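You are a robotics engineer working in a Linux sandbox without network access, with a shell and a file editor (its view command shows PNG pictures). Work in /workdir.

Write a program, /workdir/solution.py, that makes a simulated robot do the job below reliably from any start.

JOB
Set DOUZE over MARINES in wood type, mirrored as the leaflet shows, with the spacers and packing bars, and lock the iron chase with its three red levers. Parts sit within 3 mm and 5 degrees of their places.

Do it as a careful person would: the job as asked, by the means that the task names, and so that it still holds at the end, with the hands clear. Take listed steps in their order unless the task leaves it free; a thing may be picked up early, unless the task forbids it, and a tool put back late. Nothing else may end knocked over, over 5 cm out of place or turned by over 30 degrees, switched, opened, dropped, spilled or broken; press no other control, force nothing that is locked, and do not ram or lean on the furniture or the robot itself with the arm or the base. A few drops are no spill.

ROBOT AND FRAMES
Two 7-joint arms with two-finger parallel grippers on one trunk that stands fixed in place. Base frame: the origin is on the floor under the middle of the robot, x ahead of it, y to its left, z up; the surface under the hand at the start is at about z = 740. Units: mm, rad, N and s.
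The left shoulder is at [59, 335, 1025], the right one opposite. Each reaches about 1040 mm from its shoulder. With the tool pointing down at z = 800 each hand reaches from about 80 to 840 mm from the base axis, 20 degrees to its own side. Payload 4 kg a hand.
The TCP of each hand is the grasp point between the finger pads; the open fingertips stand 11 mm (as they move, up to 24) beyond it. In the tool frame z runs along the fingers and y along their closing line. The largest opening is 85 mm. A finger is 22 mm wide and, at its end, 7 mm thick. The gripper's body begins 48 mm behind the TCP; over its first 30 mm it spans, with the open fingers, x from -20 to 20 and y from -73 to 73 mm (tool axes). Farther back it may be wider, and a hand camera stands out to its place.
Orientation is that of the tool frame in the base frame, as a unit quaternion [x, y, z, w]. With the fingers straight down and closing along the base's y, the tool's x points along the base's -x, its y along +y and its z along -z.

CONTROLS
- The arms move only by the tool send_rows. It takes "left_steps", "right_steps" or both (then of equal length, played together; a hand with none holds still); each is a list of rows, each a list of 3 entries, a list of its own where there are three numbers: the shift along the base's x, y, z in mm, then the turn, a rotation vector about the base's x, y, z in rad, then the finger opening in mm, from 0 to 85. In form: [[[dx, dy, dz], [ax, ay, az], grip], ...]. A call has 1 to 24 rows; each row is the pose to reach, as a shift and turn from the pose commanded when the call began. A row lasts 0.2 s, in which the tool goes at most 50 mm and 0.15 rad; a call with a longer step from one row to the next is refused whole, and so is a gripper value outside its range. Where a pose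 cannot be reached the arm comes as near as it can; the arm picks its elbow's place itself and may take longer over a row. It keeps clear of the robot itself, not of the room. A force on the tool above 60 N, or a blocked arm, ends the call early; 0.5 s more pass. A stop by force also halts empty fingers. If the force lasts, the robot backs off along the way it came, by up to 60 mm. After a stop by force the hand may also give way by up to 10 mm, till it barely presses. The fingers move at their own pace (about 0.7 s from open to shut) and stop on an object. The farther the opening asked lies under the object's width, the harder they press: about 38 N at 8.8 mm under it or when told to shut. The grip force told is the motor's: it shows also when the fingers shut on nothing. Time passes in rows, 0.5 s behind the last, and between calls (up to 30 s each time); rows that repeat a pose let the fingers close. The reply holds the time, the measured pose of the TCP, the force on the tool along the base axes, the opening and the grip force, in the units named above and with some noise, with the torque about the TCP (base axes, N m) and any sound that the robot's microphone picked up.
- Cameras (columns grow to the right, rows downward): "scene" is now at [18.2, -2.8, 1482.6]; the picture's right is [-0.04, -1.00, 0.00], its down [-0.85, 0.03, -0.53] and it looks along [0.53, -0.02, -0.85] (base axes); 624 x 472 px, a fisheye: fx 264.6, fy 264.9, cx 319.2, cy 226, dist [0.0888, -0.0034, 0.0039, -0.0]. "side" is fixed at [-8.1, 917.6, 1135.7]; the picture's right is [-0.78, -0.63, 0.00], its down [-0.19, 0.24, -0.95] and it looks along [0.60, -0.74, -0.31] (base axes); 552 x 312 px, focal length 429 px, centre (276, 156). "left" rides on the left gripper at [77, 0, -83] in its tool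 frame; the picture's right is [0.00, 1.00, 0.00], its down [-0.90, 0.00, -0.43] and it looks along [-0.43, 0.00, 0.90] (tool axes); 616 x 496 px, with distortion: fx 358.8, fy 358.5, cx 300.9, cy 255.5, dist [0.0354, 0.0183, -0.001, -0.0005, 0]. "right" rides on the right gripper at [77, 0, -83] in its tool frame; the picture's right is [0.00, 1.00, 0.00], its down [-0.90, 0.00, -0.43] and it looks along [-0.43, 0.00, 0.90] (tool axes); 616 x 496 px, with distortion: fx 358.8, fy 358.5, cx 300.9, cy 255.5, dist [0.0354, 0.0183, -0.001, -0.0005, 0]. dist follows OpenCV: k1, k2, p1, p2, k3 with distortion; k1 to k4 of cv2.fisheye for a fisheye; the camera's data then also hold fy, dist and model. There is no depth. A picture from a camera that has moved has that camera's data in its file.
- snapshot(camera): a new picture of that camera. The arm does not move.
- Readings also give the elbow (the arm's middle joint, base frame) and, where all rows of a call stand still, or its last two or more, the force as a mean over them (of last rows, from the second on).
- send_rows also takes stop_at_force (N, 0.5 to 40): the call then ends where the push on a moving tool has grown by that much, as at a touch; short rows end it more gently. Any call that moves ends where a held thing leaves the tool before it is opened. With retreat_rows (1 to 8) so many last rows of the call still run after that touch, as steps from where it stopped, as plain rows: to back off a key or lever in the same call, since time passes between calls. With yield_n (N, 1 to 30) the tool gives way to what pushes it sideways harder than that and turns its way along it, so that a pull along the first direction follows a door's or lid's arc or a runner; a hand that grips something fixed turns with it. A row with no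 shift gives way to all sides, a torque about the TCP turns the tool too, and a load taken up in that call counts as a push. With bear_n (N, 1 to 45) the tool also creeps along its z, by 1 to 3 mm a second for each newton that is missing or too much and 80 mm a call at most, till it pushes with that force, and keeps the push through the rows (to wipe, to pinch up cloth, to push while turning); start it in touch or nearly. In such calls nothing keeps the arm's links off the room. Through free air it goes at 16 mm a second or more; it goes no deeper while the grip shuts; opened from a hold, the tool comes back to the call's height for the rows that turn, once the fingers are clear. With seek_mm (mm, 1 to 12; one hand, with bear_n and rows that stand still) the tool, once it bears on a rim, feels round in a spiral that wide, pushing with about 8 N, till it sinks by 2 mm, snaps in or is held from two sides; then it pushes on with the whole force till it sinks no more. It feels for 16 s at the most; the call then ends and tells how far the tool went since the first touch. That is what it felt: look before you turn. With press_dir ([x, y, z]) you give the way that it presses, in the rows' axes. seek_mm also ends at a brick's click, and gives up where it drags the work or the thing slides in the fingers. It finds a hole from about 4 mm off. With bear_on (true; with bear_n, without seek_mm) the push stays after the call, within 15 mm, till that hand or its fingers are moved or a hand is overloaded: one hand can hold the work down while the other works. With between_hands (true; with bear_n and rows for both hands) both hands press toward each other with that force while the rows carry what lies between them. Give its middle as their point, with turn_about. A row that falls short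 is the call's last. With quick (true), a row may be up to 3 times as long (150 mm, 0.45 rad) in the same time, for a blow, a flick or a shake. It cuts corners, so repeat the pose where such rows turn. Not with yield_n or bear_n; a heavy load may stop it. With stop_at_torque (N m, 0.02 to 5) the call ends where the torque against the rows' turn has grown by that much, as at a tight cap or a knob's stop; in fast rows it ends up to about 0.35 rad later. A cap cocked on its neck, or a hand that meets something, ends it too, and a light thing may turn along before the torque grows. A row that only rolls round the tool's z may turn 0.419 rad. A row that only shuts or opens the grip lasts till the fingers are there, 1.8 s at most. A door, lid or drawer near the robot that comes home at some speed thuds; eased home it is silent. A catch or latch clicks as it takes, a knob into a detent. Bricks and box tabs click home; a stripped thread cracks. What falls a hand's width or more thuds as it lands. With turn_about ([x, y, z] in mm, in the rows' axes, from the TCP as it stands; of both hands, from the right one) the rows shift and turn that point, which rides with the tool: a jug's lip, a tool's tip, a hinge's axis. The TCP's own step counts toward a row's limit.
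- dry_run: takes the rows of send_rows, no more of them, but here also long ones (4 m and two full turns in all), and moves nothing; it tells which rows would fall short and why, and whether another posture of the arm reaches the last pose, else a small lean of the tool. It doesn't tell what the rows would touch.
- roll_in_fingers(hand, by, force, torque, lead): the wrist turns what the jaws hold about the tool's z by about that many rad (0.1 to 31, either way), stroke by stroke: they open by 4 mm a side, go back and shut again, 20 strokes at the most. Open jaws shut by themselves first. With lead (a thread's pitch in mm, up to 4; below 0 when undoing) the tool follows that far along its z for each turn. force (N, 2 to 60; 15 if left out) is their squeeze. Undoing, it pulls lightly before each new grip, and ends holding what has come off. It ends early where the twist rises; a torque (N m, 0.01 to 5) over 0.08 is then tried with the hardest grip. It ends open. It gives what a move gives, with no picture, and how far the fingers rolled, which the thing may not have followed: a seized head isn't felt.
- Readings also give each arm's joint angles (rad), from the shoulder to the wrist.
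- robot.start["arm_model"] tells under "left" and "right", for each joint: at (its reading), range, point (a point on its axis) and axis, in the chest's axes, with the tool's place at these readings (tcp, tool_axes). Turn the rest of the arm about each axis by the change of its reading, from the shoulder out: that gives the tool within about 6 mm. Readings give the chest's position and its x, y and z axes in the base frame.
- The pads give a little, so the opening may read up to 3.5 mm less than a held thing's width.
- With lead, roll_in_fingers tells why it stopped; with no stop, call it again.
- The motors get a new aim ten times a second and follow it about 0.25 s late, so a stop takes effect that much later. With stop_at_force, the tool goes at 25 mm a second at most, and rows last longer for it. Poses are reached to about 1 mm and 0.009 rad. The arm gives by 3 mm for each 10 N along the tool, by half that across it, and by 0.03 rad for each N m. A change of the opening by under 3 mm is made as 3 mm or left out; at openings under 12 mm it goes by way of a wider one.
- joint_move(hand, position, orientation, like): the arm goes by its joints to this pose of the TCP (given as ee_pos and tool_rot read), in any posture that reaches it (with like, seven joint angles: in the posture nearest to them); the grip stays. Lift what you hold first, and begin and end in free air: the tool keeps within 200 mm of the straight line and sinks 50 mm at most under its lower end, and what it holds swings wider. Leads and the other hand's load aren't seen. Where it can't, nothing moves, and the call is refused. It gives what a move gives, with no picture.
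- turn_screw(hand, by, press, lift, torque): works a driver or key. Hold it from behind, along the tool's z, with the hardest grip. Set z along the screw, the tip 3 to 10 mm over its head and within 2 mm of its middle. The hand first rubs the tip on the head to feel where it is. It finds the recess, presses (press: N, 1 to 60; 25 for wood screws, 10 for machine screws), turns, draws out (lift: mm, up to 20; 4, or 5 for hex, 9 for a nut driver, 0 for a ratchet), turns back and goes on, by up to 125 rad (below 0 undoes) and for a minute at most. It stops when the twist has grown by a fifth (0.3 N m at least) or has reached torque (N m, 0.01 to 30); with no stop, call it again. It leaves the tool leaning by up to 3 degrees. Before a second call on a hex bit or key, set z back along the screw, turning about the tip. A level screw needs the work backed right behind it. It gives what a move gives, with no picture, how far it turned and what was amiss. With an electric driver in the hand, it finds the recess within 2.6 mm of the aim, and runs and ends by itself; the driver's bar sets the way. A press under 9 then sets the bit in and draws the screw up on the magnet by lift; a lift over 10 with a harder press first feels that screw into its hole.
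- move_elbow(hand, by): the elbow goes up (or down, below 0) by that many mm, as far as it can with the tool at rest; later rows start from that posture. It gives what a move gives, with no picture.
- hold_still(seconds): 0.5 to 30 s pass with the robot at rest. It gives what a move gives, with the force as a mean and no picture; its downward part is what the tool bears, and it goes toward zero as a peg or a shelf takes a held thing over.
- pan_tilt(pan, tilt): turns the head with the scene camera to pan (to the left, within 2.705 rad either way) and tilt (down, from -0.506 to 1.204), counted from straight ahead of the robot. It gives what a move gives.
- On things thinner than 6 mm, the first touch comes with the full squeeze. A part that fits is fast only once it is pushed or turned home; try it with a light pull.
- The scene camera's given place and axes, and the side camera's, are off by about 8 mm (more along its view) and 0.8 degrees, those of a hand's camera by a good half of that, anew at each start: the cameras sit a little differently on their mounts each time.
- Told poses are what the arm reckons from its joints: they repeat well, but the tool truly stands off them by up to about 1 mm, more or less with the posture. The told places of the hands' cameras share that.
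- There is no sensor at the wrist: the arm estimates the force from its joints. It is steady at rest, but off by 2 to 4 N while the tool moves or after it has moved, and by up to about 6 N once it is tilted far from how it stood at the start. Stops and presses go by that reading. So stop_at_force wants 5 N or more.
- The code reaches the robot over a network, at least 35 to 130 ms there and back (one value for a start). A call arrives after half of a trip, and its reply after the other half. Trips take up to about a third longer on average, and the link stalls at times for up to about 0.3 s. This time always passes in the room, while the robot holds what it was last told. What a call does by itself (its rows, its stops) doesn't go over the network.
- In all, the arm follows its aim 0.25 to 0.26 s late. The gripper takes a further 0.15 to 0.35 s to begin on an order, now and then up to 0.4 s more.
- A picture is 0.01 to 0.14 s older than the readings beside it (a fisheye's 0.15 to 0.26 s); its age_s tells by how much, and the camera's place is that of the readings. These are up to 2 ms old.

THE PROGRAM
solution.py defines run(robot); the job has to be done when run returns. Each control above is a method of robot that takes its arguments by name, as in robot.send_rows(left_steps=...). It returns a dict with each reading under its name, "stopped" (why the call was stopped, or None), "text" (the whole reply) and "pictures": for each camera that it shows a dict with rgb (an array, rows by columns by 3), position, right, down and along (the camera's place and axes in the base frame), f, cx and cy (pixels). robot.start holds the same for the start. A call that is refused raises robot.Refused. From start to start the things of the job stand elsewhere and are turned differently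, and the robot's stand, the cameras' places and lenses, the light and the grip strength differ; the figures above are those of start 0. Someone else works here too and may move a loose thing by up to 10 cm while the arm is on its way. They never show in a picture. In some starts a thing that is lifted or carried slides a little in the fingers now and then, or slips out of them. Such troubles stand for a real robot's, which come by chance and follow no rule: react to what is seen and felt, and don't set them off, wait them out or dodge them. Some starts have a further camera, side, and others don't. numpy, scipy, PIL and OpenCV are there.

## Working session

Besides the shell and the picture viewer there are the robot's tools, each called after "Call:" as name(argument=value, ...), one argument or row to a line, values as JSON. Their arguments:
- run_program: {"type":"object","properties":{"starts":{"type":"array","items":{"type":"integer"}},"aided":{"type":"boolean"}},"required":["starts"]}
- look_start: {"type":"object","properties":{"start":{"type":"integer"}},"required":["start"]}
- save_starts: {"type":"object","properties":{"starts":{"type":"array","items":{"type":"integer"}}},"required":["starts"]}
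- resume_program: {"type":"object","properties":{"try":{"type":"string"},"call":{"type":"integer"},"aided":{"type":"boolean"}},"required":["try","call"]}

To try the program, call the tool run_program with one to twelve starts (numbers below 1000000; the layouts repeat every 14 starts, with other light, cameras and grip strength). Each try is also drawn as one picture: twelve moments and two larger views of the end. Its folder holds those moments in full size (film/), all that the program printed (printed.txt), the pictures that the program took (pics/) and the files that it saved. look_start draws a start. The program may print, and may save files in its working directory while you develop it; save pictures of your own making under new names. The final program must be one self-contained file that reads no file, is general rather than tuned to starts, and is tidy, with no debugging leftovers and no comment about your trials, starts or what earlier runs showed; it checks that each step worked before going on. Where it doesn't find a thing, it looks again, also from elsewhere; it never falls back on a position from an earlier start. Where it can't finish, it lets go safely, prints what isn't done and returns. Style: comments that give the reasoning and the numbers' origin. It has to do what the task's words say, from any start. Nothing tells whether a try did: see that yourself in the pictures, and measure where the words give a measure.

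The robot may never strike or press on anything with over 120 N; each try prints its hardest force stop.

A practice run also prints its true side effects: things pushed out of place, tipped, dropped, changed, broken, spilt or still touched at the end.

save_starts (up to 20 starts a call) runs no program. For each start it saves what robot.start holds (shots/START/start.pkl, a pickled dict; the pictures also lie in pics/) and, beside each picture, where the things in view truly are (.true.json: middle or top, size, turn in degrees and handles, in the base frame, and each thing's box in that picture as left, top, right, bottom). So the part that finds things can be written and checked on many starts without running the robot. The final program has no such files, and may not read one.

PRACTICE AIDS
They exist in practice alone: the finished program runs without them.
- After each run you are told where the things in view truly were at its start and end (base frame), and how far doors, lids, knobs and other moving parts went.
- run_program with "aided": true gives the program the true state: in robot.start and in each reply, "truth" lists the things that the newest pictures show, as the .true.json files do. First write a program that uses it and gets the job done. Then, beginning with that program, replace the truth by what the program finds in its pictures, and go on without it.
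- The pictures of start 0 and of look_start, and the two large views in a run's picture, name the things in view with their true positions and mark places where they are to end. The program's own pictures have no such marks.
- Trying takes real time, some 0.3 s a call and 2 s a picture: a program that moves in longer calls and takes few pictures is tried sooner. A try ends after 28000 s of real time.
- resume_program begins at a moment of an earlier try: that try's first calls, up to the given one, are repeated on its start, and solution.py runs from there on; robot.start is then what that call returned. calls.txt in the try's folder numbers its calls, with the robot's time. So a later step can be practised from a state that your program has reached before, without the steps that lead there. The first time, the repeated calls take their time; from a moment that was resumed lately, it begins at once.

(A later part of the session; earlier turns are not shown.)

```bash
cd /workdir && cat src/h_plan.py
```

```text
# ------------------------------------------------------------------- the forme

# The leaflet's order: line by line from the far rail, each from the right rail on,
# and last the short bar against the ends of the lines.
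LINES = (("spacer", *"DOUZE", "spacer"), ("strip",), tuple("MARINES"), ("long bar",))
NEEDED = {"short bar", *itertools.chain(*LINES)}
HALF_TURN = turn(z=np.pi)


@dataclass(frozen=True)
class Slot:
    kind: str
    u: float
    v: float

    def pose(self, chase, du=0.0, dv=0.0):
        return chase.pose @ shift(self.u + du, self.v + dv, SIZES[self.kind][2] / 2)

    def error(self, chase, part):
        """How far a part lies from this slot, along u and v, and how far it is turned."""
        local = inverse(self.pose(chase)) @ part.pose
        twist = yaw_of(local)
        return local[:2, 3], wrap(twist) if len(senses(self.kind)) == 1 else wrap(2 * twist) / 2

    def within_pushing(self, chase, part):
        """Whether a part lies on the stone so that pushes can bring it into this slot."""
        error, twist = self.error(chase, part)
        return (part.upright and abs(part.bottom - chase.pose[2, 3]) < 3 and abs(twist) < 0.3
                and error.min() > -3 and error.min() < 16 and error.max() < 45)

    def slack(self):
        """How far off it may be left, along u and v. The cams close up the bars' last 6 mm."""
        return np.array({"short bar": (5.5, 2.0), "long bar": (2.0, 5.5)}.get(self.kind, (2.0, 2.0)))

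    def ways(self):
        """How the part can be set down with room for the fingers: the axis they close
        along (0 for u), where they grip along the other, how far short of the slot
        (du, dv) it lands, and a cost. A finger needs 13 mm, 2.5 to let go and some to spare."""
        if self.kind == "strip":
            return [(1, grip, (6, 22), abs(grip) / 100) for grip in (0, 25, -25, 50, -50)]
        # The cams leave no room beside the bars, so each is held by the end that
        # sticks out past the type, and then pushed in lengthwise.
        if self.kind == "long bar":
            return [(1, 85, (21, 3), 0)]
        if self.kind == "short bar":
            return [(0, 36, (3, 33), 0)]
        # In the second line the levers leave little room to push from the near side.
        near = (1, 2, (7, 21), 0) if self.v < 36 else (1, 2, (7, 19), 1.5)
        return [near, (0, 0, (21, 7), 0.15), (0, 5, (21, 7), 0.3), (0, 5, (19, 8), 0.4),
                (0, 3, (21, 13), 0.6)]


def forme():
    slots, v = [], 0
    for line in LINES:
        u = 0
        for kind in line:
            width, depth, _ = SIZES[kind]
            slots.append(Slot(kind, u + width / 2, v + depth / 2))
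            u += width
        v += depth
    width, depth, _ = SIZES["short bar"]
    return slots + [Slot("short bar", u + width / 2, depth / 2)]


SLOTS = forme()


def senses(kind):
    """The turns that leave a part looking the same."""
    return [np.eye(4)] if kind in GLYPHS and kind not in "INO" else [np.eye(4), HALF_TURN]


# -------------------------------------------------------- planning a hand's work

LIFT = 62.0             # over the table: clear of the levers and of letters on the stone (43 mm)
HOVER = 87.0            # over a grasp: from here the hand's camera shows the part
RELEASE = 5.0           # the fingers open by this much to let go
TIP_HEIGHT = 3.0        # over the floor; the arm's height is known to about 1 mm
LEANS = np.radians((0, 10, -10, 20, -20, 30, -30, 40, -40))
UP = np.array([0.0, 0.0, 1.0])


@dataclass
class Transfer:
    """One pick and place."""
    arm: Arm
    part: Box
    pick: np.ndarray        # the hand's poses at both ends
    place: np.ndarray
    width: float            # of the part between the fingers
    cost: float
    opening: float = OPEN   # of the fingers on the way in

    @property
    def landed(self):
        return self.part.at(self.place @ inverse(self.pick) @ self.part.pose)

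    @property
    def holds(self):
        """Whether the part is between the fingers; the pads may give by 3.5 mm."""
        return -3.5 < self.arm.gap - self.width < 2


def grasp(part, closing, along, lean):
    """The hand's pose to take a part across a level direction, off its middle by some
    way, leaning about that direction so that the pads stay flat on the part."""
    fingers = apply(turn(*closing * lean), -UP)
    pose = np.eye(4)
    pose[:3, :3] = np.stack([np.cross(closing, fingers), closing, fingers], 1)
    floor = part.bottom
    tip = TIP_HEIGHT + PAD_WIDTH / 2 * abs(np.sin(lean))
    held = (tip + min(part.height, 20)) / 2       # the middle of what the pads cover
    point = np.r_[part.centre[:2], floor + held] + along
    pose[:3, 3] = point + fingers * ((held - tip) / np.cos(lean) - tip_reach(width_along(part, closing)))
    return pose


def width_along(part, direction):
    return float(np.abs(direction @ part.pose[:3, :3]) @ part.size)


def hand_room(bench, pose, gap, floor, without=None):
    """The hand's least distance from the things that stand above a floor."""
    points = apply(pose, hand_points(round(gap)))
    if points[:, 2].min() < floor + 1:
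        return -1.0
    return clearance(points, bench.obstacles(floor, without))


def part_room(bench, part, without):
    floor = part.bottom
    return clearance(part.surface(), bench.obstacles(floor, without))


def awkwardness(arm, pose):
    """A cost for leaning, for crossing to the other side and for the last bit of reach."""
    radius, bearing, _, _, *lean = arm.posture(pose)
    return 2 * np.hypot(*lean) + 0.5 * max(-arm.sign * bearing, 0) + max(radius - 660, 0) / 200


def transfers(arms, part, pick, place, width, cost=0.0):
    for arm in arms:
        if arm.reaches(pick, place, raised(pick, HOVER), raised(place, LIFT)):
            yield Transfer(arm, part, pick, place, width,
                           cost + awkwardness(arm, pick) + awkwardness(arm, place) / 2
                           + min(apart(raised(pick, HOVER), arm.pose), 30) / 100)


def best_transfer(bench, options, also=lambda transfer: True):
    """The cheapest transfer that keeps clear at both ends. Being tight adds to its cost."""
    best = None
    for option in sorted(options, key=lambda option: option.cost):
        if best and option.cost >= best.cost:
            break
        part, landed = option.part, option.landed
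        rooms = []
        for spare in (14, 10, 7):       # both fingers' distance from the part, together
            opening = min(option.width + spare, OPEN)
            room = hand_room(bench, option.pick, opening, bench.floor_under(part.centre), part)
            rooms.append((min(room, (opening - option.width) / 2), opening))
            if room > spare / 2:
                break
        room, option.opening = max(rooms)
        if room < 1.5:
            continue
        landing = min(part_room(bench, landed, part), hand_room(
            bench, option.place, min(option.width + RELEASE, OPEN), bench.floor_under(landed.centre), part))
        option.cost += 0.3 * max(5 - room, 0) + 0.4 * max(4 - landing, 0)
        if landing > 1.5 and (not best or option.cost < best.cost) and also(option):
            best = option
    return best


def plan_setting(bench, arms, part, slot):
    """A transfer that lands the part in the chase, ready to be pushed into its slot."""
    if not part.upright:
        return None
    chase, options = bench.chase, []
    for axis, grip, short, cost in slot.ways():
        landed = part.at(slot.pose(chase, *short))
        if part_room(bench, landed, part) < 1.5:
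            continue
        for flip, lean, sense in itertools.product((1, -1), LEANS, senses(part.kind)):
            place = grasp(landed, flip * chase.pose[:3, axis], grip * chase.pose[:3, 1 - axis], lean)
            pick = part.pose @ sense @ inverse(landed.pose) @ place
            options += transfers(arms, part, pick, place, part.size[axis], cost)
    return best_transfer(bench, options)


def free_spots(bench, part):
    """Places on the table before the chase with the most room round them, nearest first."""
    things = [box for box in bench.things(part) if box.kind != "rail"]
    middle = bench.chase.middle - STONE_HEIGHT * UP
    spots = middle + np.array(list(itertools.product(range(-290, -59, 23), range(-400, 401, 25), [0])))
    room = np.min([box.distance(spots + 10 * UP) for box in things], axis=0)
    wanted = max(part.size) / 2 + 60
    order = np.argsort(np.maximum(wanted - room, 0) + np.linalg.norm(spots - part.centre, axis=1) / 40
                       + np.maximum(400 - spots[:, 0], 0) / 3)
    chosen = []
    for spot in spots[order]:
        if all(np.linalg.norm(spot - other) > 90 for other in chosen + [part.centre]):
            chosen.append(spot)
            if len(chosen) == 3:
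                break
    return chosen


def level_axes(part):
    """The directions across which the fingers can take a part where it lies."""
    return [flip * part.pose[:3, axis] for axis in range(3) for flip in (1, -1)
            if abs(part.pose[2, axis]) < 0.5 and part.size[axis] < OPEN - 5]


def plan_shifting(bench, arms, part, also=lambda transfer: True):
    """A transfer to a free spot of the table, for a part that is hemmed in or far out."""
    for spot in free_spots(bench, part):
        options = []
        for closing, lean in itertools.product(level_axes(part), LEANS):
            along = np.cross(UP, closing)
            spare = max(width_along(part, along) / 2 - 6, 0)
            for share in (0, 0.5, -0.5, 1, -1):
                pick = grasp(part, closing, along * spare * share, lean)
                if not any(arm.reaches(pick) for arm in arms):
                    continue
                for yaw in np.radians(np.arange(0, 360, 45)):
                    motion = (shift(*spot + UP * part.height / 2) @ turn(z=yaw - yaw_of(part.pose))
                              @ shift(*-part.centre))
                    options += transfers(arms, part, pick, motion @ pick,
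                                         width_along(part, closing), 0.5 * abs(share))
        best = best_transfer(bench, options, also)
        if best:
            return best
    return None


@dataclass
class Push:
    arm: Arm
    start: np.ndarray
    direction: np.ndarray
    distance: float         # from the start until the part is where it is wanted


RUN_UP = 4.0


def plan_push(bench, arms, part, direction, distance):
    """A push with the flat side of the shut fingertips, low and on the middle of the face
    if there is room, else from above the rails and cams."""
    across, floor = np.cross(UP, direction), part.bottom
    face = np.r_[part.centre[:2], floor] - direction * width_along(part, direction) / 2
    pads = np.vstack([box.surface(3.0) for box in finger_boxes(SHUT) if box.kind == "pad"])
    options = []
    for flip, ahead, aside in itertools.product((0, np.pi), np.radians((0, 8, 16, 24)),
                                                np.radians((0, 10, -10))):
        pose = turn(x=aside, y=-ahead) @ turn(z=np.arctan2(*direction[1::-1]) + flip) @ DOWN
        if pose[:3, 2] @ direction < -0.03:      # a trailing tip would push at the top edge
            continue
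        points = apply(pose, pads)
        end_face = points[pads[:, 2] == pads[:, 2].max()]
        edge = end_face[end_face @ direction > (end_face @ direction).max() - 1].mean(0)
        lead = np.r_[edge[:2], points[:, 2].min()]
        for height, side in itertools.product((2.5, RAIL_HEIGHT + 1.5), (0, 3, -3, 6, -6)):
            # Pushed higher up than its own length, a part would topple.
            if height + edge[2] - lead[2] > min(14.5, 0.8 * width_along(part, direction)):
                continue
            start = shift(*face - RUN_UP * direction + side * across + height * UP - lead) @ pose
            end = shift(*direction * (RUN_UP + distance)) @ start
            options += [(awkwardness(arm, start) + 0.1 * abs(side) + 0.05 * height
                         + np.linalg.norm(start[:3, 3] - arm.pose[:3, 3]).clip(0, 300) / 500
                         + 0.05 * abs(arm.posture(start)[3] - arm.posture(arm.pose)[3]),
                         Push(arm, start, direction, RUN_UP + distance))
                        for arm in arms if arm.reaches(end, raised(start, LIFT))]
    best = (np.inf, None)
    for cost, push in sorted(options, key=lambda option: option[0]):
        if cost >= best[0]:
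            break
        # At the end the fingers may well touch the neighbours too.
        room = min(hand_room(bench, shift(*direction * way) @ push.start, SHUT, floor, part)
                   for way in np.linspace(0, max(push.distance - 4, 0), 4))
        if room > 1.2:
            best = min(best, (cost + 0.4 * max(3.5 - room, 0), push), key=lambda option: option[0])
    return best[1]


LEVER_GRIP = 30.0       # from the pivot; the pads' 14 mm then stay on the lever


def plan_swing(bench, arms, index):
    """An arm, and a function that gives its hand's pose for the lever at any angle."""
    chase, options = bench.chase, []
    pads = np.vstack([box.surface(3.0) for box in finger_boxes(SHUT) if box.kind == "pad"])
    for flip, ahead in itertools.product((0, np.pi), np.radians((0, 7, 14))):
        def pose_at(turned, flip=flip, ahead=ahead):
            frame = chase.lever_frame(index, turned)
            pose = turn(y=-ahead) @ turn(z=yaw_of(frame) + np.pi / 2 + flip) @ DOWN
            points = apply(pose, pads)
            low = points[points[:, 2] < points[:, 2].min() + 8] @ frame[:3, :3]
            lead = [low[:, 0].mean(), low[:, 1].max(), low[:, 2].min()]
            return shift(*apply(frame, np.subtract([LEVER_GRIP, -LEVER_WIDTH / 2, LEVER_TOP - 7.5],
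                                                   lead))) @ pose
        path = [pose_at(turned) for turned in np.linspace(-0.3, LEVER_SWING + 0.35, 12)]
        options += [(max(awkwardness(arm, pose) for pose in path), arm, pose_at) for arm in arms
                    if arm.reaches(*path, raised(path[0], LIFT), raised(path[-1], LIFT))
                    and np.ptp([arm.posture(pose)[3] for pose in path]) < np.pi]
    if not options:
        raise Stuck("a lever is out of reach")
    return min(options, key=lambda option: option[0])[1:]
```

Call:
run_program(
  starts=[6,7,10,11],
)

```text
start 6: the program ran to its end; ended at 1103 s after 496 calls; force stops 0; side effects: none; picture: runs/013_start6/film.png
truly, at the start (base frame, mm): blank spacer middle [420.0, -98.0, 748.0], turned 2.0 degrees; letter d block middle [666.0, -258.0, 752.0], turned 157.0 degrees; letter o block middle [685.0, 284.0, 752.0], turned 157.0 degrees; letter u block middle [499.0, -338.0, 752.0], turned 122.0 degrees; letter z block middle [562.0, -181.0, 752.0], turned 0.0 degrees; letter e block middle [331.0, -145.0, 752.0], turned 137.0 degrees; blank spacer middle [595.0, -303.0, 748.0], turned -25.0 degrees; letter m block middle [596.0, 359.0, 752.0], turned 137.0 degrees; letter a block middle [323.0, 66.0, 752.0], turned 91.0 degrees; letter r block middle [661.0, 490.0, 752.0], turned -95.0 degrees; letter i block middle [426.0, 130.0, 752.0], turned 11.0 degrees; letter n block middle [740.0, 53.0, 752.0], turned -19.0 degrees; letter e block middle [452.0, -32.0, 752.0], turned -11.0 degrees; letter s block middle [721.0, 176.0, 752.0], turned -101.0 degrees; thin spacing strip middle [368.0, 314.0, 748.0], turned -61.0 degrees; short packing bar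 middle [837.0, 355.0, 748.0], turned 153.0 degrees
truly, at the end (base frame, mm): blank spacer middle [636.0, 72.0, 768.0], turned 90.0 degrees; letter d block middle [636.0, -55.0, 772.0], turned -90.0 degrees; letter o block middle [636.0, -27.0, 772.0], turned 90.0 degrees; letter u block middle [636.0, 0.0, 772.0], turned -90.0 degrees; letter z block middle [636.0, 25.0, 772.0], turned -90.0 degrees; letter e block middle [592.0, 49.0, 772.0], turned -90.0 degrees; blank spacer middle [636.0, -81.0, 768.0], turned 90.0 degrees; letter m block middle [592.0, -77.0, 772.0], turned -90.0 degrees; letter a block middle [592.0, -45.0, 772.0], turned -90.0 degrees; letter r block middle [592.0, -17.0, 772.0], turned -90.0 degrees; letter i block middle [592.0, 3.0, 772.0], turned -90.0 degrees; letter n block middle [592.0, 24.0, 772.0], turned -90.0 degrees; letter e block middle [636.0, 48.0, 772.0], turned -90.0 degrees; letter s block middle [592.0, 72.0, 772.0], turned -90.0 degrees; thin spacing strip middle [614.0, -4.0, 768.0], turned -90.0 degrees; short packing bar middle [614.0, 92.0, 768.0], turned -179.0 degrees

start 7: the program ran to its end; ended at 624 s after 283 calls; force stops 0; side effects: none; picture: runs/013_start7/film.png
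truly, at the start (base frame, mm): blank spacer middle [723.0, -234.0, 748.0], turned -170.0 degrees; letter d block middle [385.0, -307.0, 752.0], turned 63.0 degrees; letter o block middle [540.0, 381.0, 752.0], turned -72.0 degrees; letter u block middle [510.0, -278.0, 752.0], turned 176.0 degrees; letter z block middle [593.0, -398.0, 752.0], turned 146.0 degrees; letter e block middle [593.0, -246.0, 752.0], turned 54.0 degrees; blank spacer middle [356.0, -224.0, 748.0], turned 156.0 degrees; letter m block middle [429.0, 391.0, 752.0], turned -126.0 degrees; letter a block middle [501.0, 181.0, 752.0], turned -50.0 degrees; letter r block middle [660.0, 234.0, 752.0], turned -156.0 degrees; letter i block middle [740.0, 27.0, 752.0], turned -52.0 degrees; letter n block middle [378.0, -121.0, 752.0], turned -109.0 degrees; letter e block middle [431.0, -173.0, 752.0], turned -160.0 degrees; letter s block middle [787.0, 308.0, 752.0], turned 151.0 degrees; thin spacing strip middle [714.0, 156.0, 748.0], turned 87.0 degrees; short packing bar middle [669.0, 326.0, 748.0], turned -44.0 degrees
truly, at the end (base frame, mm): blank spacer middle [723.0, -234.0, 748.0], turned -170.0 degrees; letter d block middle [636.0, -105.0, 772.0], turned -90.0 degrees; letter o block middle [636.0, -77.0, 772.0], turned 90.0 degrees; letter u block middle [636.0, -50.0, 772.0], turned -90.0 degrees; letter z block middle [636.0, -25.0, 772.0], turned -90.0 degrees; letter e block middle [593.0, -246.0, 752.0], turned 54.0 degrees; blank spacer middle [636.0, -131.0, 769.0], turned -90.0 degrees; letter m block middle [429.0, 391.0, 752.0], turned -126.0 degrees; letter a block middle [501.0, 181.0, 752.0], turned -50.0 degrees; letter r block middle [660.0, 234.0, 752.0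], turned -156.0 degrees; letter i block middle [740.0, 27.0, 752.0], turned -52.0 degrees; letter n block middle [378.0, -121.0, 752.0], turned -109.0 degrees; letter e block middle [636.0, -1.0, 772.0], turned -90.0 degrees; letter s block middle [787.0, 308.0, 752.0], turned 151.0 degrees; thin spacing strip middle [714.0, 156.0, 748.0], turned 87.0 degrees; short packing bar middle [669.0, 326.0, 748.0], turned -44.0 degrees
FAILED Stuck('the spacer was not found')

start 10: the program ran to its end; ended at 818 s after 383 calls; force stops 0; side effects: none; picture: runs/013_start10/film.png
truly, at the start (base frame, mm): blank spacer middle [774.0, -44.0, 748.0], turned -67.0 degrees; letter d block middle [479.0, -97.0, 752.0], turned 3.0 degrees; letter o block middle [423.0, 201.0, 752.0], turned -43.0 degrees; letter u block middle [582.0, -225.0, 752.0], turned 30.0 degrees; letter z block middle [535.0, -346.0, 752.0], turned -125.0 degrees; letter e block middle [845.0, -351.0, 752.0], turned 104.0 degrees; blank spacer middle [452.0, -250.0, 748.0], turned 151.0 degrees; letter m block middle [756.0, 216.0, 752.0], turned -104.0 degrees; letter a block middle [453.0, 18.0, 752.0], turned 179.0 degrees; letter r block middle [818.0, 325.0, 752.0], turned 59.0 degrees; letter i block middle [879.0, 234.0, 752.0], turned 103.0 degrees; letter n block middle [782.0, -192.0, 752.0], turned 68.0 degrees; letter e block middle [690.0, -239.0, 752.0], turned 51.0 degrees; letter s block middle [577.0, 302.0, 752.0], turned -13.0 degrees; thin spacing strip middle [584.0, 448.0, 748.0], turned -83.0 degrees; short packing bar middle [577.0, 148.0, 748.0], turned 0.0 degrees
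truly, at the end (base frame, mm): blank spacer middle [686.0, 22.0, 768.0], turned -90.0 degrees; letter d block middle [686.0, -105.0, 772.0], turned -90.0 degrees; letter o block middle [686.0, -77.0, 772.0], turned 90.0 degrees; letter u block middle [686.0, -49.0, 772.0], turned -90.0 degrees; letter z block middle [686.0, -24.0, 772.0], turned -90.0 degrees; letter e block middle [845.0, -351.0, 752.0], turned 104.0 degrees; blank spacer middle [686.0, -131.0, 768.0], turned -90.0 degrees; letter m block middle [642.0, -127.0, 772.0], turned -90.0 degrees; letter a block middle [641.0, -95.0, 772.0], turned -90.0 degrees; letter r block middle [623.0, -66.0, 772.0], turned -90.0 degrees; letter i block middle [879.0, 234.0, 752.0], turned 103.0 degrees; letter n block middle [782.0, -192.0, 752.0], turned 68.0 degrees; letter e block middle [686.0, -1.0, 772.0], turned -90.0 degrees; letter s block middle [577.0, 302.0, 752.0], turned -13.0 degrees; thin spacing strip middle [664.0, -53.0, 768.0], turned 90.0 degrees; short packing bar middle [577.0, 148.0, 748.0], turned 0.0 degrees
FAILED Stuck('the R cannot be brought home')

start 11: the program ran to its end; ended at 1179 s after 504 calls; force stops 0; side effects: none; picture: runs/013_start11/film.png
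truly, at the start (base frame, mm): blank spacer middle [568.0, -287.0, 748.0], turned 9.0 degrees; letter d block middle [442.0, 18.0, 752.0], turned 122.0 degrees; letter o block middle [454.0, 383.0, 752.0], turned -169.0 degrees; letter u block middle [500.0, -402.0, 752.0], turned -5.0 degrees; letter z block middle [499.0, -212.0, 752.0], turned -119.0 degrees; letter e block middle [379.0, -18.0, 752.0], turned -153.0 degrees; blank spacer middle [590.0, -509.0, 748.0], turned 137.0 degrees; letter m block middle [396.0, 145.0, 752.0], turned 48.0 degrees; letter a block middle [668.0, 446.0, 752.0], turned -93.0 degrees; letter r block middle [622.0, 378.0, 752.0], turned 29.0 degrees; letter i block middle [459.0, 93.0, 752.0], turned 163.0 degrees; letter n block middle [711.0, -393.0, 752.0], turned -70.0 degrees; letter e block middle [346.0, -214.0, 752.0], turned -162.0 degrees; letter s block middle [482.0, 445.0, 752.0], turned 8.0 degrees; thin spacing strip middle [712.0, 318.0, 748.0], turned -61.0 degrees; short packing bar middle [793.0, 164.0, 748.0], turned -87.0 degrees
truly, at the end (base frame, mm): blank spacer middle [686.0, 72.0, 768.0], turned 90.0 degrees; letter d block middle [686.0, -55.0, 772.0], turned -90.0 degrees; letter o block middle [686.0, -27.0, 772.0], turned 90.0 degrees; letter u block middle [686.0, 1.0, 772.0], turned -90.0 degrees; letter z block middle [686.0, 26.0, 772.0], turned -90.0 degrees; letter e block middle [686.0, 48.0, 772.0], turned -90.0 degrees; blank spacer middle [686.0, -81.0, 768.0], turned 90.0 degrees; letter m block middle [641.0, -77.0, 772.0], turned -90.0 degrees; letter a block middle [641.0, -45.0, 772.0], turned -90.0 degrees; letter r block middle [641.0, -17.0, 772.0], turned -90.0 degrees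; letter i block middle [641.0, 3.0, 772.0], turned 90.0 degrees; letter n block middle [642.0, 24.0, 772.0], turned -90.0 degrees; letter e block middle [641.0, 49.0, 772.0], turned -90.0 degrees; letter s block middle [642.0, 72.0, 772.0], turned -90.0 degrees; thin spacing strip middle [664.0, -5.0, 768.0], turned -90.0 degrees; short packing bar middle [664.0, 92.0, 768.0], turned -180.0 degrees
```

```bash
cd /workdir && for s in 6 11; do echo "== $s"; grep "SETBACK\|REPLY\|lever\|proof\|END\|sense" runs/013_start$s/notes.txt | cut -c1-420; done
```

```text
== 6
SETBACK the fingers did not close on the U #38 c145
  sense 1.31 #44 c173
  sense 5.42 #45 c175
  sense 14.79 #76 c387
  levers [(np.float64(3.2), np.float64(0.38)), (np.float64(-0.2), np.float64(0.25)), (np.float64(0.5), np.float64(0.24))] #91 c462
  lever 0 left 114.0 108.38 [3.1 3.2 1. ] None #91 c466
  lever 0 left 122.0 115.38 [0.7 3.5 1.5] None #91 c467
  lever 0 left 128.0 119.37 [ 2.6  4.7 -0.7] None #91 c468
  lever 0 left 134.0 120.31 [ 6.5  7.3 -0.9] None #91 c469
  levers [(np.float64(116.7), np.float64(0.29)), (np.float64(-0.1), np.float64(0.24)), (np.float64(0.8), np.float64(0.22))] #92 c472
  lever 1 right 114.0 107.42 [-3.7  5.9 -0.1] None #92 c477
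  lever 1 right 122.0 115.12 [-3.3  5.1  0.1] None #92 c478
  lever 1 right 128.0 118.24 [-5.8  4.6  1.4] None #92 c479
  lever 1 right 134.0 118.92 [-10.9   6.4   1.9] None #92 c480
  levers [(np.float64(116.8), np.float64(0.29)), (np.float64(118.4), np.float64(0.33)), (np.float64(1.1), np.float64(0.24))] #93 c484
  lever 2 left 114.0 110.88 [-1.9  2.9 -0.1] None #93 c488
  lever 2 left 122.0 119.46 [-3.3  4.1 -0.3] None #93 c489
  lever 2 left 128.0 120.19 [-5.3  5.1  0.6] None #93 c490
  levers [(np.float64(116.7), np.float64(0.29)), (np.float64(118.1), np.float64(0.34)), (np.float64(118.8), np.float64(0.22))] #94 c493
    proof short 0.98 1.8 0.5 1.8 | long  0.97 0.1 0.6 0.3 | S 0.97 0.6 0.5 0.9 | E 0.95 0.0 0.3 1.5 | N 0.97 -0.5 0.5 0.2 | I 0.96 -0.3 0.5 0.9 | R 0.97 -0.2 0.3 0.8 | A 0.98 -0.6 0.1 0.4 | M 0.97 -1.0 -0.1 1.0 | strip 0.99 0.8 0.4 0.2 | E 0.97 0.5 -0.0 0.5 | Z 0.98 0.2 0.0 -0.2 | U 0.96 0.2 0.0 0.4 | O 0.97 -0.6 -0.0 -0.5 | D 0.97 -0.6 -0.1 0.4 | space 0.95 -0.5 0.2 0.5 | space 0.69 5.6 0.6 -2.2 #95 c495
END real 977.86 cpu 101.53 #95 c496
== 11
  sense -0.24 #45 c168
  sense 3.39 #46 c170
  sense 10.93 #47 c173
  sense 14.27 #78 c380
  levers [(np.float64(2.6), np.float64(0.36)), (np.float64(0.0), np.float64(0.27)), (np.float64(0.9), np.float64(0.25))] #94 c470
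  lever 0 left 114.0 105.69 [5.4 5.5 0.7] None #94 c474
  lever 0 left 122.0 114.25 [ 4.7  5.8 -0.2] None #94 c475
  lever 0 left 128.0 118.12 [ 6.   7.8 -0.2] None #94 c476
  lever 0 left 134.0 120.12 [ 7.5 12.1  0.4] None #94 c477
  lever 0 left 140.0 120.8 [ 6.9 13.6  1.2] None #94 c478
  levers [(np.float64(117.7), np.float64(0.28)), (np.float64(-0.1), np.float64(0.26)), (np.float64(0.5), np.float64(0.25))] #95 c481
  lever 1 right 114.0 111.79 [-2.6  2.4  1.9] None #95 c486
  lever 1 right 122.0 118.21 [-5.   2.8  2.6] None #95 c487
  lever 1 right 128.0 118.72 [-10.5   2.    2.5] None #95 c488
  levers [(np.float64(117.7), np.float64(0.28)), (np.float64(118.0), np.float64(0.34)), (np.float64(0.6), np.float64(0.25))] #96 c492
  lever 2 left 114.0 110.28 [-3.   5.2 -0.2] None #96 c496
  lever 2 left 122.0 117.04 [-3.4  4.7 -0.3] None #96 c497
  lever 2 left 128.0 118.14 [-8.1  8.3 -0.3] None #96 c498
  levers [(np.float64(117.4), np.float64(0.28)), (np.float64(117.7), np.float64(0.34)), (np.float64(118.8), np.float64(0.23))] #97 c501
    proof short 0.95 1.9 -0.0 0.6 | long  0.94 0.4 0.5 -0.2 | S 0.97 0.7 0.1 0.6 | E 0.96 0.1 0.5 0.6 | N 0.98 -0.3 0.3 0.6 | I 0.94 -0.2 0.6 0.3 | R 0.97 -0.1 0.4 0.6 | A 0.98 -0.5 0.4 -0.1 | M 0.97 -0.8 0.3 0.4 | strip 0.94 -0.1 -0.7 1.0 | space 0.62 5.2 0.6 0.2 | E 0.96 0.5 -0.3 -0.4 | Z 0.97 0.4 -0.3 -0.2 | U 0.97 0.3 -0.2 0.3 | O 0.97 -0.5 -0.3 -0.2 | D 0.97 -0.6 -0.3 1.4 | space 0.97 -0.3 0.0 0.1 #98 c503
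END real 1062.63 cpu 144.36 #98 c504
```

```bash
cd /workdir && echo == 7; tail -40 runs/013_start7/notes.txt | cut -c1-600; head -8 runs/013_start7/notes.txt | cut -c1-700; echo == 10; tail -50 runs/013_start10/notes.txt | cut -c1-300
```

```text
== 7
  off U [ 0.92 21.11] 0.02 #35 c146
  push right [1. 0.] 21.11 False -0.04 [-4.6 -0.5 -0.2] [208.19   0.     0.  ] #35 c149
  off U [0.93 0.92] -0.34 #36 c152
== 4 Z 335.8 #36 c152
  refit Z 0.99 [-0.01  0.02] -0.22 #37 c155
  sense 2.92 #37 c155
  sense 5.53 #38 c157
  carry right direct 0.43 50 [26.93  0.    0.  ] [299.4   0.    0. ] #38 c157
  gripped right 36 36.0 [ 0.25 -0.41 -0.14] #38 c161
  landed False [ 0.14 -0.17 -0.19] [-0.3  0.4  2.4] 36.0 #38 c165
  sidled 6.85 False 5.5 [ 0.8  4.9 -0.5] #38 c166
  off Z [ 0.62 20.76] -0.57 #39 c171
  push right [1. 0.] 20.76 False 0.14 [-2.4 -0.3  0.7] [210.24   0.     0.  ] #39 c174
  off Z [0.6  0.34] -0.07 #40 c177
== 5 E 393.1 #40 c177
  refit E 0.98 [-0.03  0.  ] 0.26 #41 c179
  carry right direct 0.37 50 [182.3   0.    0. ] [121.17   0.     0.  ] #41 c179
  gripped right 36 36.0 [ 0.08 -0.03 -0.34] #41 c182
  landed False [-0.01 -0.16 -0.01] [0.3 1.  0.2] 36.0 #41 c184
  sidled 6.84 False 7.3 [ 0.4  1.3 -0.9] #41 c185
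  off E [ 0.6 21. ] -0.05 #42 c190
  push right [1. 0.] 21.0 False -0.02 [-4.3 -0.1  0.1] [32.08  0.    0.  ] #42 c193
  off E [ 0.78 -0.87] -0.05 #43 c196
== 6 spacer 433.9 #43 c196
inspect [920.81 137.52 749.44] no hand can look at that spot #67 c252
inspect [950.81  70.85 749.44] no hand can look at that spot #67 c254
Traceback (most recent call last):
  File "solution.py", line 1986, in run
    job.compose()
    ~~~~~~~~~~~^^
  File "solution.py", line 1849, in compose
    self.set_part(slot)
    ~~~~~~~~~~~~~^^^^^^
  File "solution.py", line 1822, in set_part
    self.search(slot.kind)
    ~~~~~~~~~~~^^^^^^^^^^^
  File "solution.py", line 1605, in search
    raise Stuck(f"the {kind} was not found")
<run_path>.Stuck: the spacer was not found
END real 642.0 cpu 112.73 #80 c283
fixtures [ 664.89 -140.89] 0.68 [929.3  -72.25 849.33] 0.64 #-1 c5
left 8 [ 1.25  2.45 -3.09] [-5.87 -1.53 -2.18] [ 655.67 -142.64  759.44] 90.23 0.4 #7 c24
right 8 [ 2.46  4.01 -5.06] [ 5.15 -2.47  5.59] [ 653.68 -143.41  759.41] 90.04 0.18 #15 c45
A 502.4 181.4 130 @267 | C 511.2 239.2 95 @273 | D 386.2 -307.3 -117 @279 | E 595.3 -244.8 -125 @269 | E 432.8 -172.7 20 @273 | I 740.7 27.9 -52 @274 | M 430.0 392.2 55 @273 | N 379.0 -120.3 -109 @291 | O 541.1 382.9 -72 @297 | P 581.1 239.1 90 @265 | R 660.5 234.5 24 @268 | S 788.5 309.2 -28 @272 | U 511.8 -276.9 -3 @287 | Z 595.4 -398.3 -34 @298 | short bar 654.6 -371.9 166 @278 | short bar 669.5 326.4 -134 @278 | spacer 358.3 -223.7 156 @276 | strip 715.0 156.9 87 @291 #24 c65
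== 0 spacer 128.2 #24 c65
  refit spacer 0.97 [-0.    0.03] -0.49 #25 c69
  carry right direct 0.28 50 [223.95   0.     0.  ] [110.42   0.     0.  ] #25 c69
  gripped right 36 36.0 [ 0.1  -0.04  0.16] #25 c72
== 10
  gripped right 29 28.8 [ 0.17 -0.02  0.07] #61 c276
  landed False [ 0.26  0.04 -0.  ] [0.9 0.2 1.8] 28.8 #61 c278
  sidled 6.74 False 7.4 [-1.3  0.1  0.1] #61 c279
  off A [20.6   0.47] 0.52 #62 c284
  push right [ 0. -1.] 20.6 False -0.08 [ 0.7  3.7 -0.5] [116.17  -0.    -0.  ] #62 c287
  off A [-0.48  1.11] 0.15 #63 c290
== 10 R 634.0 #63 c290
  refit R 0.97 [ 0.03 -0.03] -0.03 #64 c294
  carry left direct 3.63 50 [251.13   0.    30.  ] [111.72   0.    30.  ] #64 c294
  gripped left 36 36.0 [-0.25 -0.33  0.41] #64 c297
  landed False [ 0.02 -0.38  0.03] [-0.3  0.7  1.7] 36.0 #64 c300
  sidled 6.67 False 7.9 [-1.   0.8  0.3] #64 c301
  off R [ 2.4  18.63] 0.29 #65 c306
  push left [ 0. -1.] 2.4 False -1.14 [-0.2  1.4  0.1] [122.95   0.     0.  ] #65 c309
  off R [ 2.36 18.6 ] 0.35 #66 c312
  push left [ 0. -1.] 2.36 False -1.12 [-0.4 -1.   0.8] [122.95   0.     0.  ] #66 c315
  off R [ 2.37 18.87] 0.19 #67 c318
  push left [ 0. -1.] 2.37 False -0.67 [-1.6  0.6 -1.7] [122.97   0.     0.  ] #67 c321
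  off R [ 2.04 18.76] 0.27 #68 c324
SETBACK the R does not go home #68 c324
C 560.6 239.1 94 @268 | E 844.9 -349.6 -76 @270 | I 879.9 234.1 -77 @283 | N 782.9 -190.5 -112 @268 | P 631.0 239.1 90 @284 | R 623.5 -64.2 90 @181 | S 577.6 301.9 167 @291 | short bar 577.6 147.9 -90 @269 | short bar 673.6 -376.5 -166 @213 | wood 239.1 -343.3 90 @inf #69 c328
  off R [ 1.64 18.35] -0.07 #71 c333
SETBACK the R does not go home #71 c333
C 560.6 239.1 94 @268 | E 844.9 -349.6 -76 @270 | I 879.9 234.1 -77 @283 | N 782.9 -190.5 -112 @268 | P 631.0 239.1 90 @284 | R 623.9 -64.6 90 @182 | S 577.6 301.9 167 @291 | short bar 577.6 147.9 -90 @269 | short bar 673.6 -376.5 -166 @213 | wood 239.1 -343.3 90 @inf #72 c337
  off R [ 2.1  18.55] 0.18 #74 c341
  push right [ 0. -1.] 2.1 False -1.18 [ 0.7  0.4 -0.6] [117.57  -0.    -0.  ] #74 c344
  off R [ 0.47 18.71] 0.17 #75 c347
SETBACK the R does not go home #75 c347
C 560.6 239.1 94 @268 | E 844.9 -349.6 -76 @270 | I 879.9 234.1 -77 @283 | N 782.9 -190.5 -112 @268 | P 631.0 239.1 90 @284 | R 623.6 -65.8 90 @182 | S 577.6 301.9 167 @291 | short bar 577.6 147.9 -90 @269 | short bar 673.6 -376.5 -166 @213 | wood 239.1 -343.3 90 @inf #76 c351
  off R [ 0.52 19.36] -0.35 #78 c355
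SETBACK the R does not go home #78 c355
C 560.6 239.1 94 @268 | E 844.9 -349.6 -76 @270 | I 879.9 234.1 -77 @283 | N 782.9 -190.5 -112 @268 | P 631.0 239.1 90 @284 | R 622.9 -65.7 90 @182 | S 577.6 301.9 167 @291 | short bar 577.6 147.9 -90 @269 | short bar 673.6 -376.5 -166 @213 | wood 239.1 -343.3 90 @inf #79 c359
  off R [ 0.59 19.38] -0.42 #81 c363
SETBACK the R does not go home #81 c363
C 560.6 239.1 94 @268 | E 844.9 -349.6 -76 @270 | I 879.9 234.1 -77 @283 | N 782.9 -190.5 -112 @268 | P 631.0 239.1 90 @284 | R 622.9 -65.6 90 @183 | S 577.6 301.9 167 @291 | short bar 577.6 147.9 -90 @269 | short bar 673.6 -376.5 -166 @213 | wood 239.1 -343.3 90 @inf #82 c367
  refit spacer 0.93 [-0.84  0.86] 0.0 #83 c369
  off R [ 0.84 19.31] -0.26 #84 c371
SETBACK the R does not go home #84 c371
C 560.6 239.1 94 @268 | E 844.9 -349.6 -76 @270 | I 879.9 234.1 -77 @283 | N 782.9 -190.5 -112 @268 | P 631.0 239.1 90 @284 | R 623.0 -65.4 90 @182 | S 577.6 301.9 167 @291 | short bar 577.6 147.9 -90 @269 | short bar 673.6 -376.5 -166 @213 | wood 239.1 -343.3 90 @inf #85 c375
  off R [ 0.73 19.6 ] -0.05 #87 c379
SETBACK the R does not go home #87 c379
C 560.6 239.1 94 @268 | E 844.9 -349.6 -76 @270 | I 879.9 234.1 -77 @283 | N 782.9 -190.5 -112 @268 | P 631.0 239.1 90 @284 | R 622.7 -65.5 90 @182 | S 577.6 301.9 167 @291 | short bar 577.6 147.9 -90 @269 | short bar 673.6 -376.5 -166 @213 | wood 239.1 -343.3 90 @inf #88 c383
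Traceback (most recent call last):
  File "solution.py", line 1986, in run
    job.compose()
    ~~~~~~~~~~~^^
  File "solution.py", line 1842, in compose
    raise Stuck(f"the {slot.kind if slot else 'forme'} cannot be brought home")
<run_path>.Stuck: the R cannot be brought home
END real 798.47 cpu 144.7 #88 c383
```

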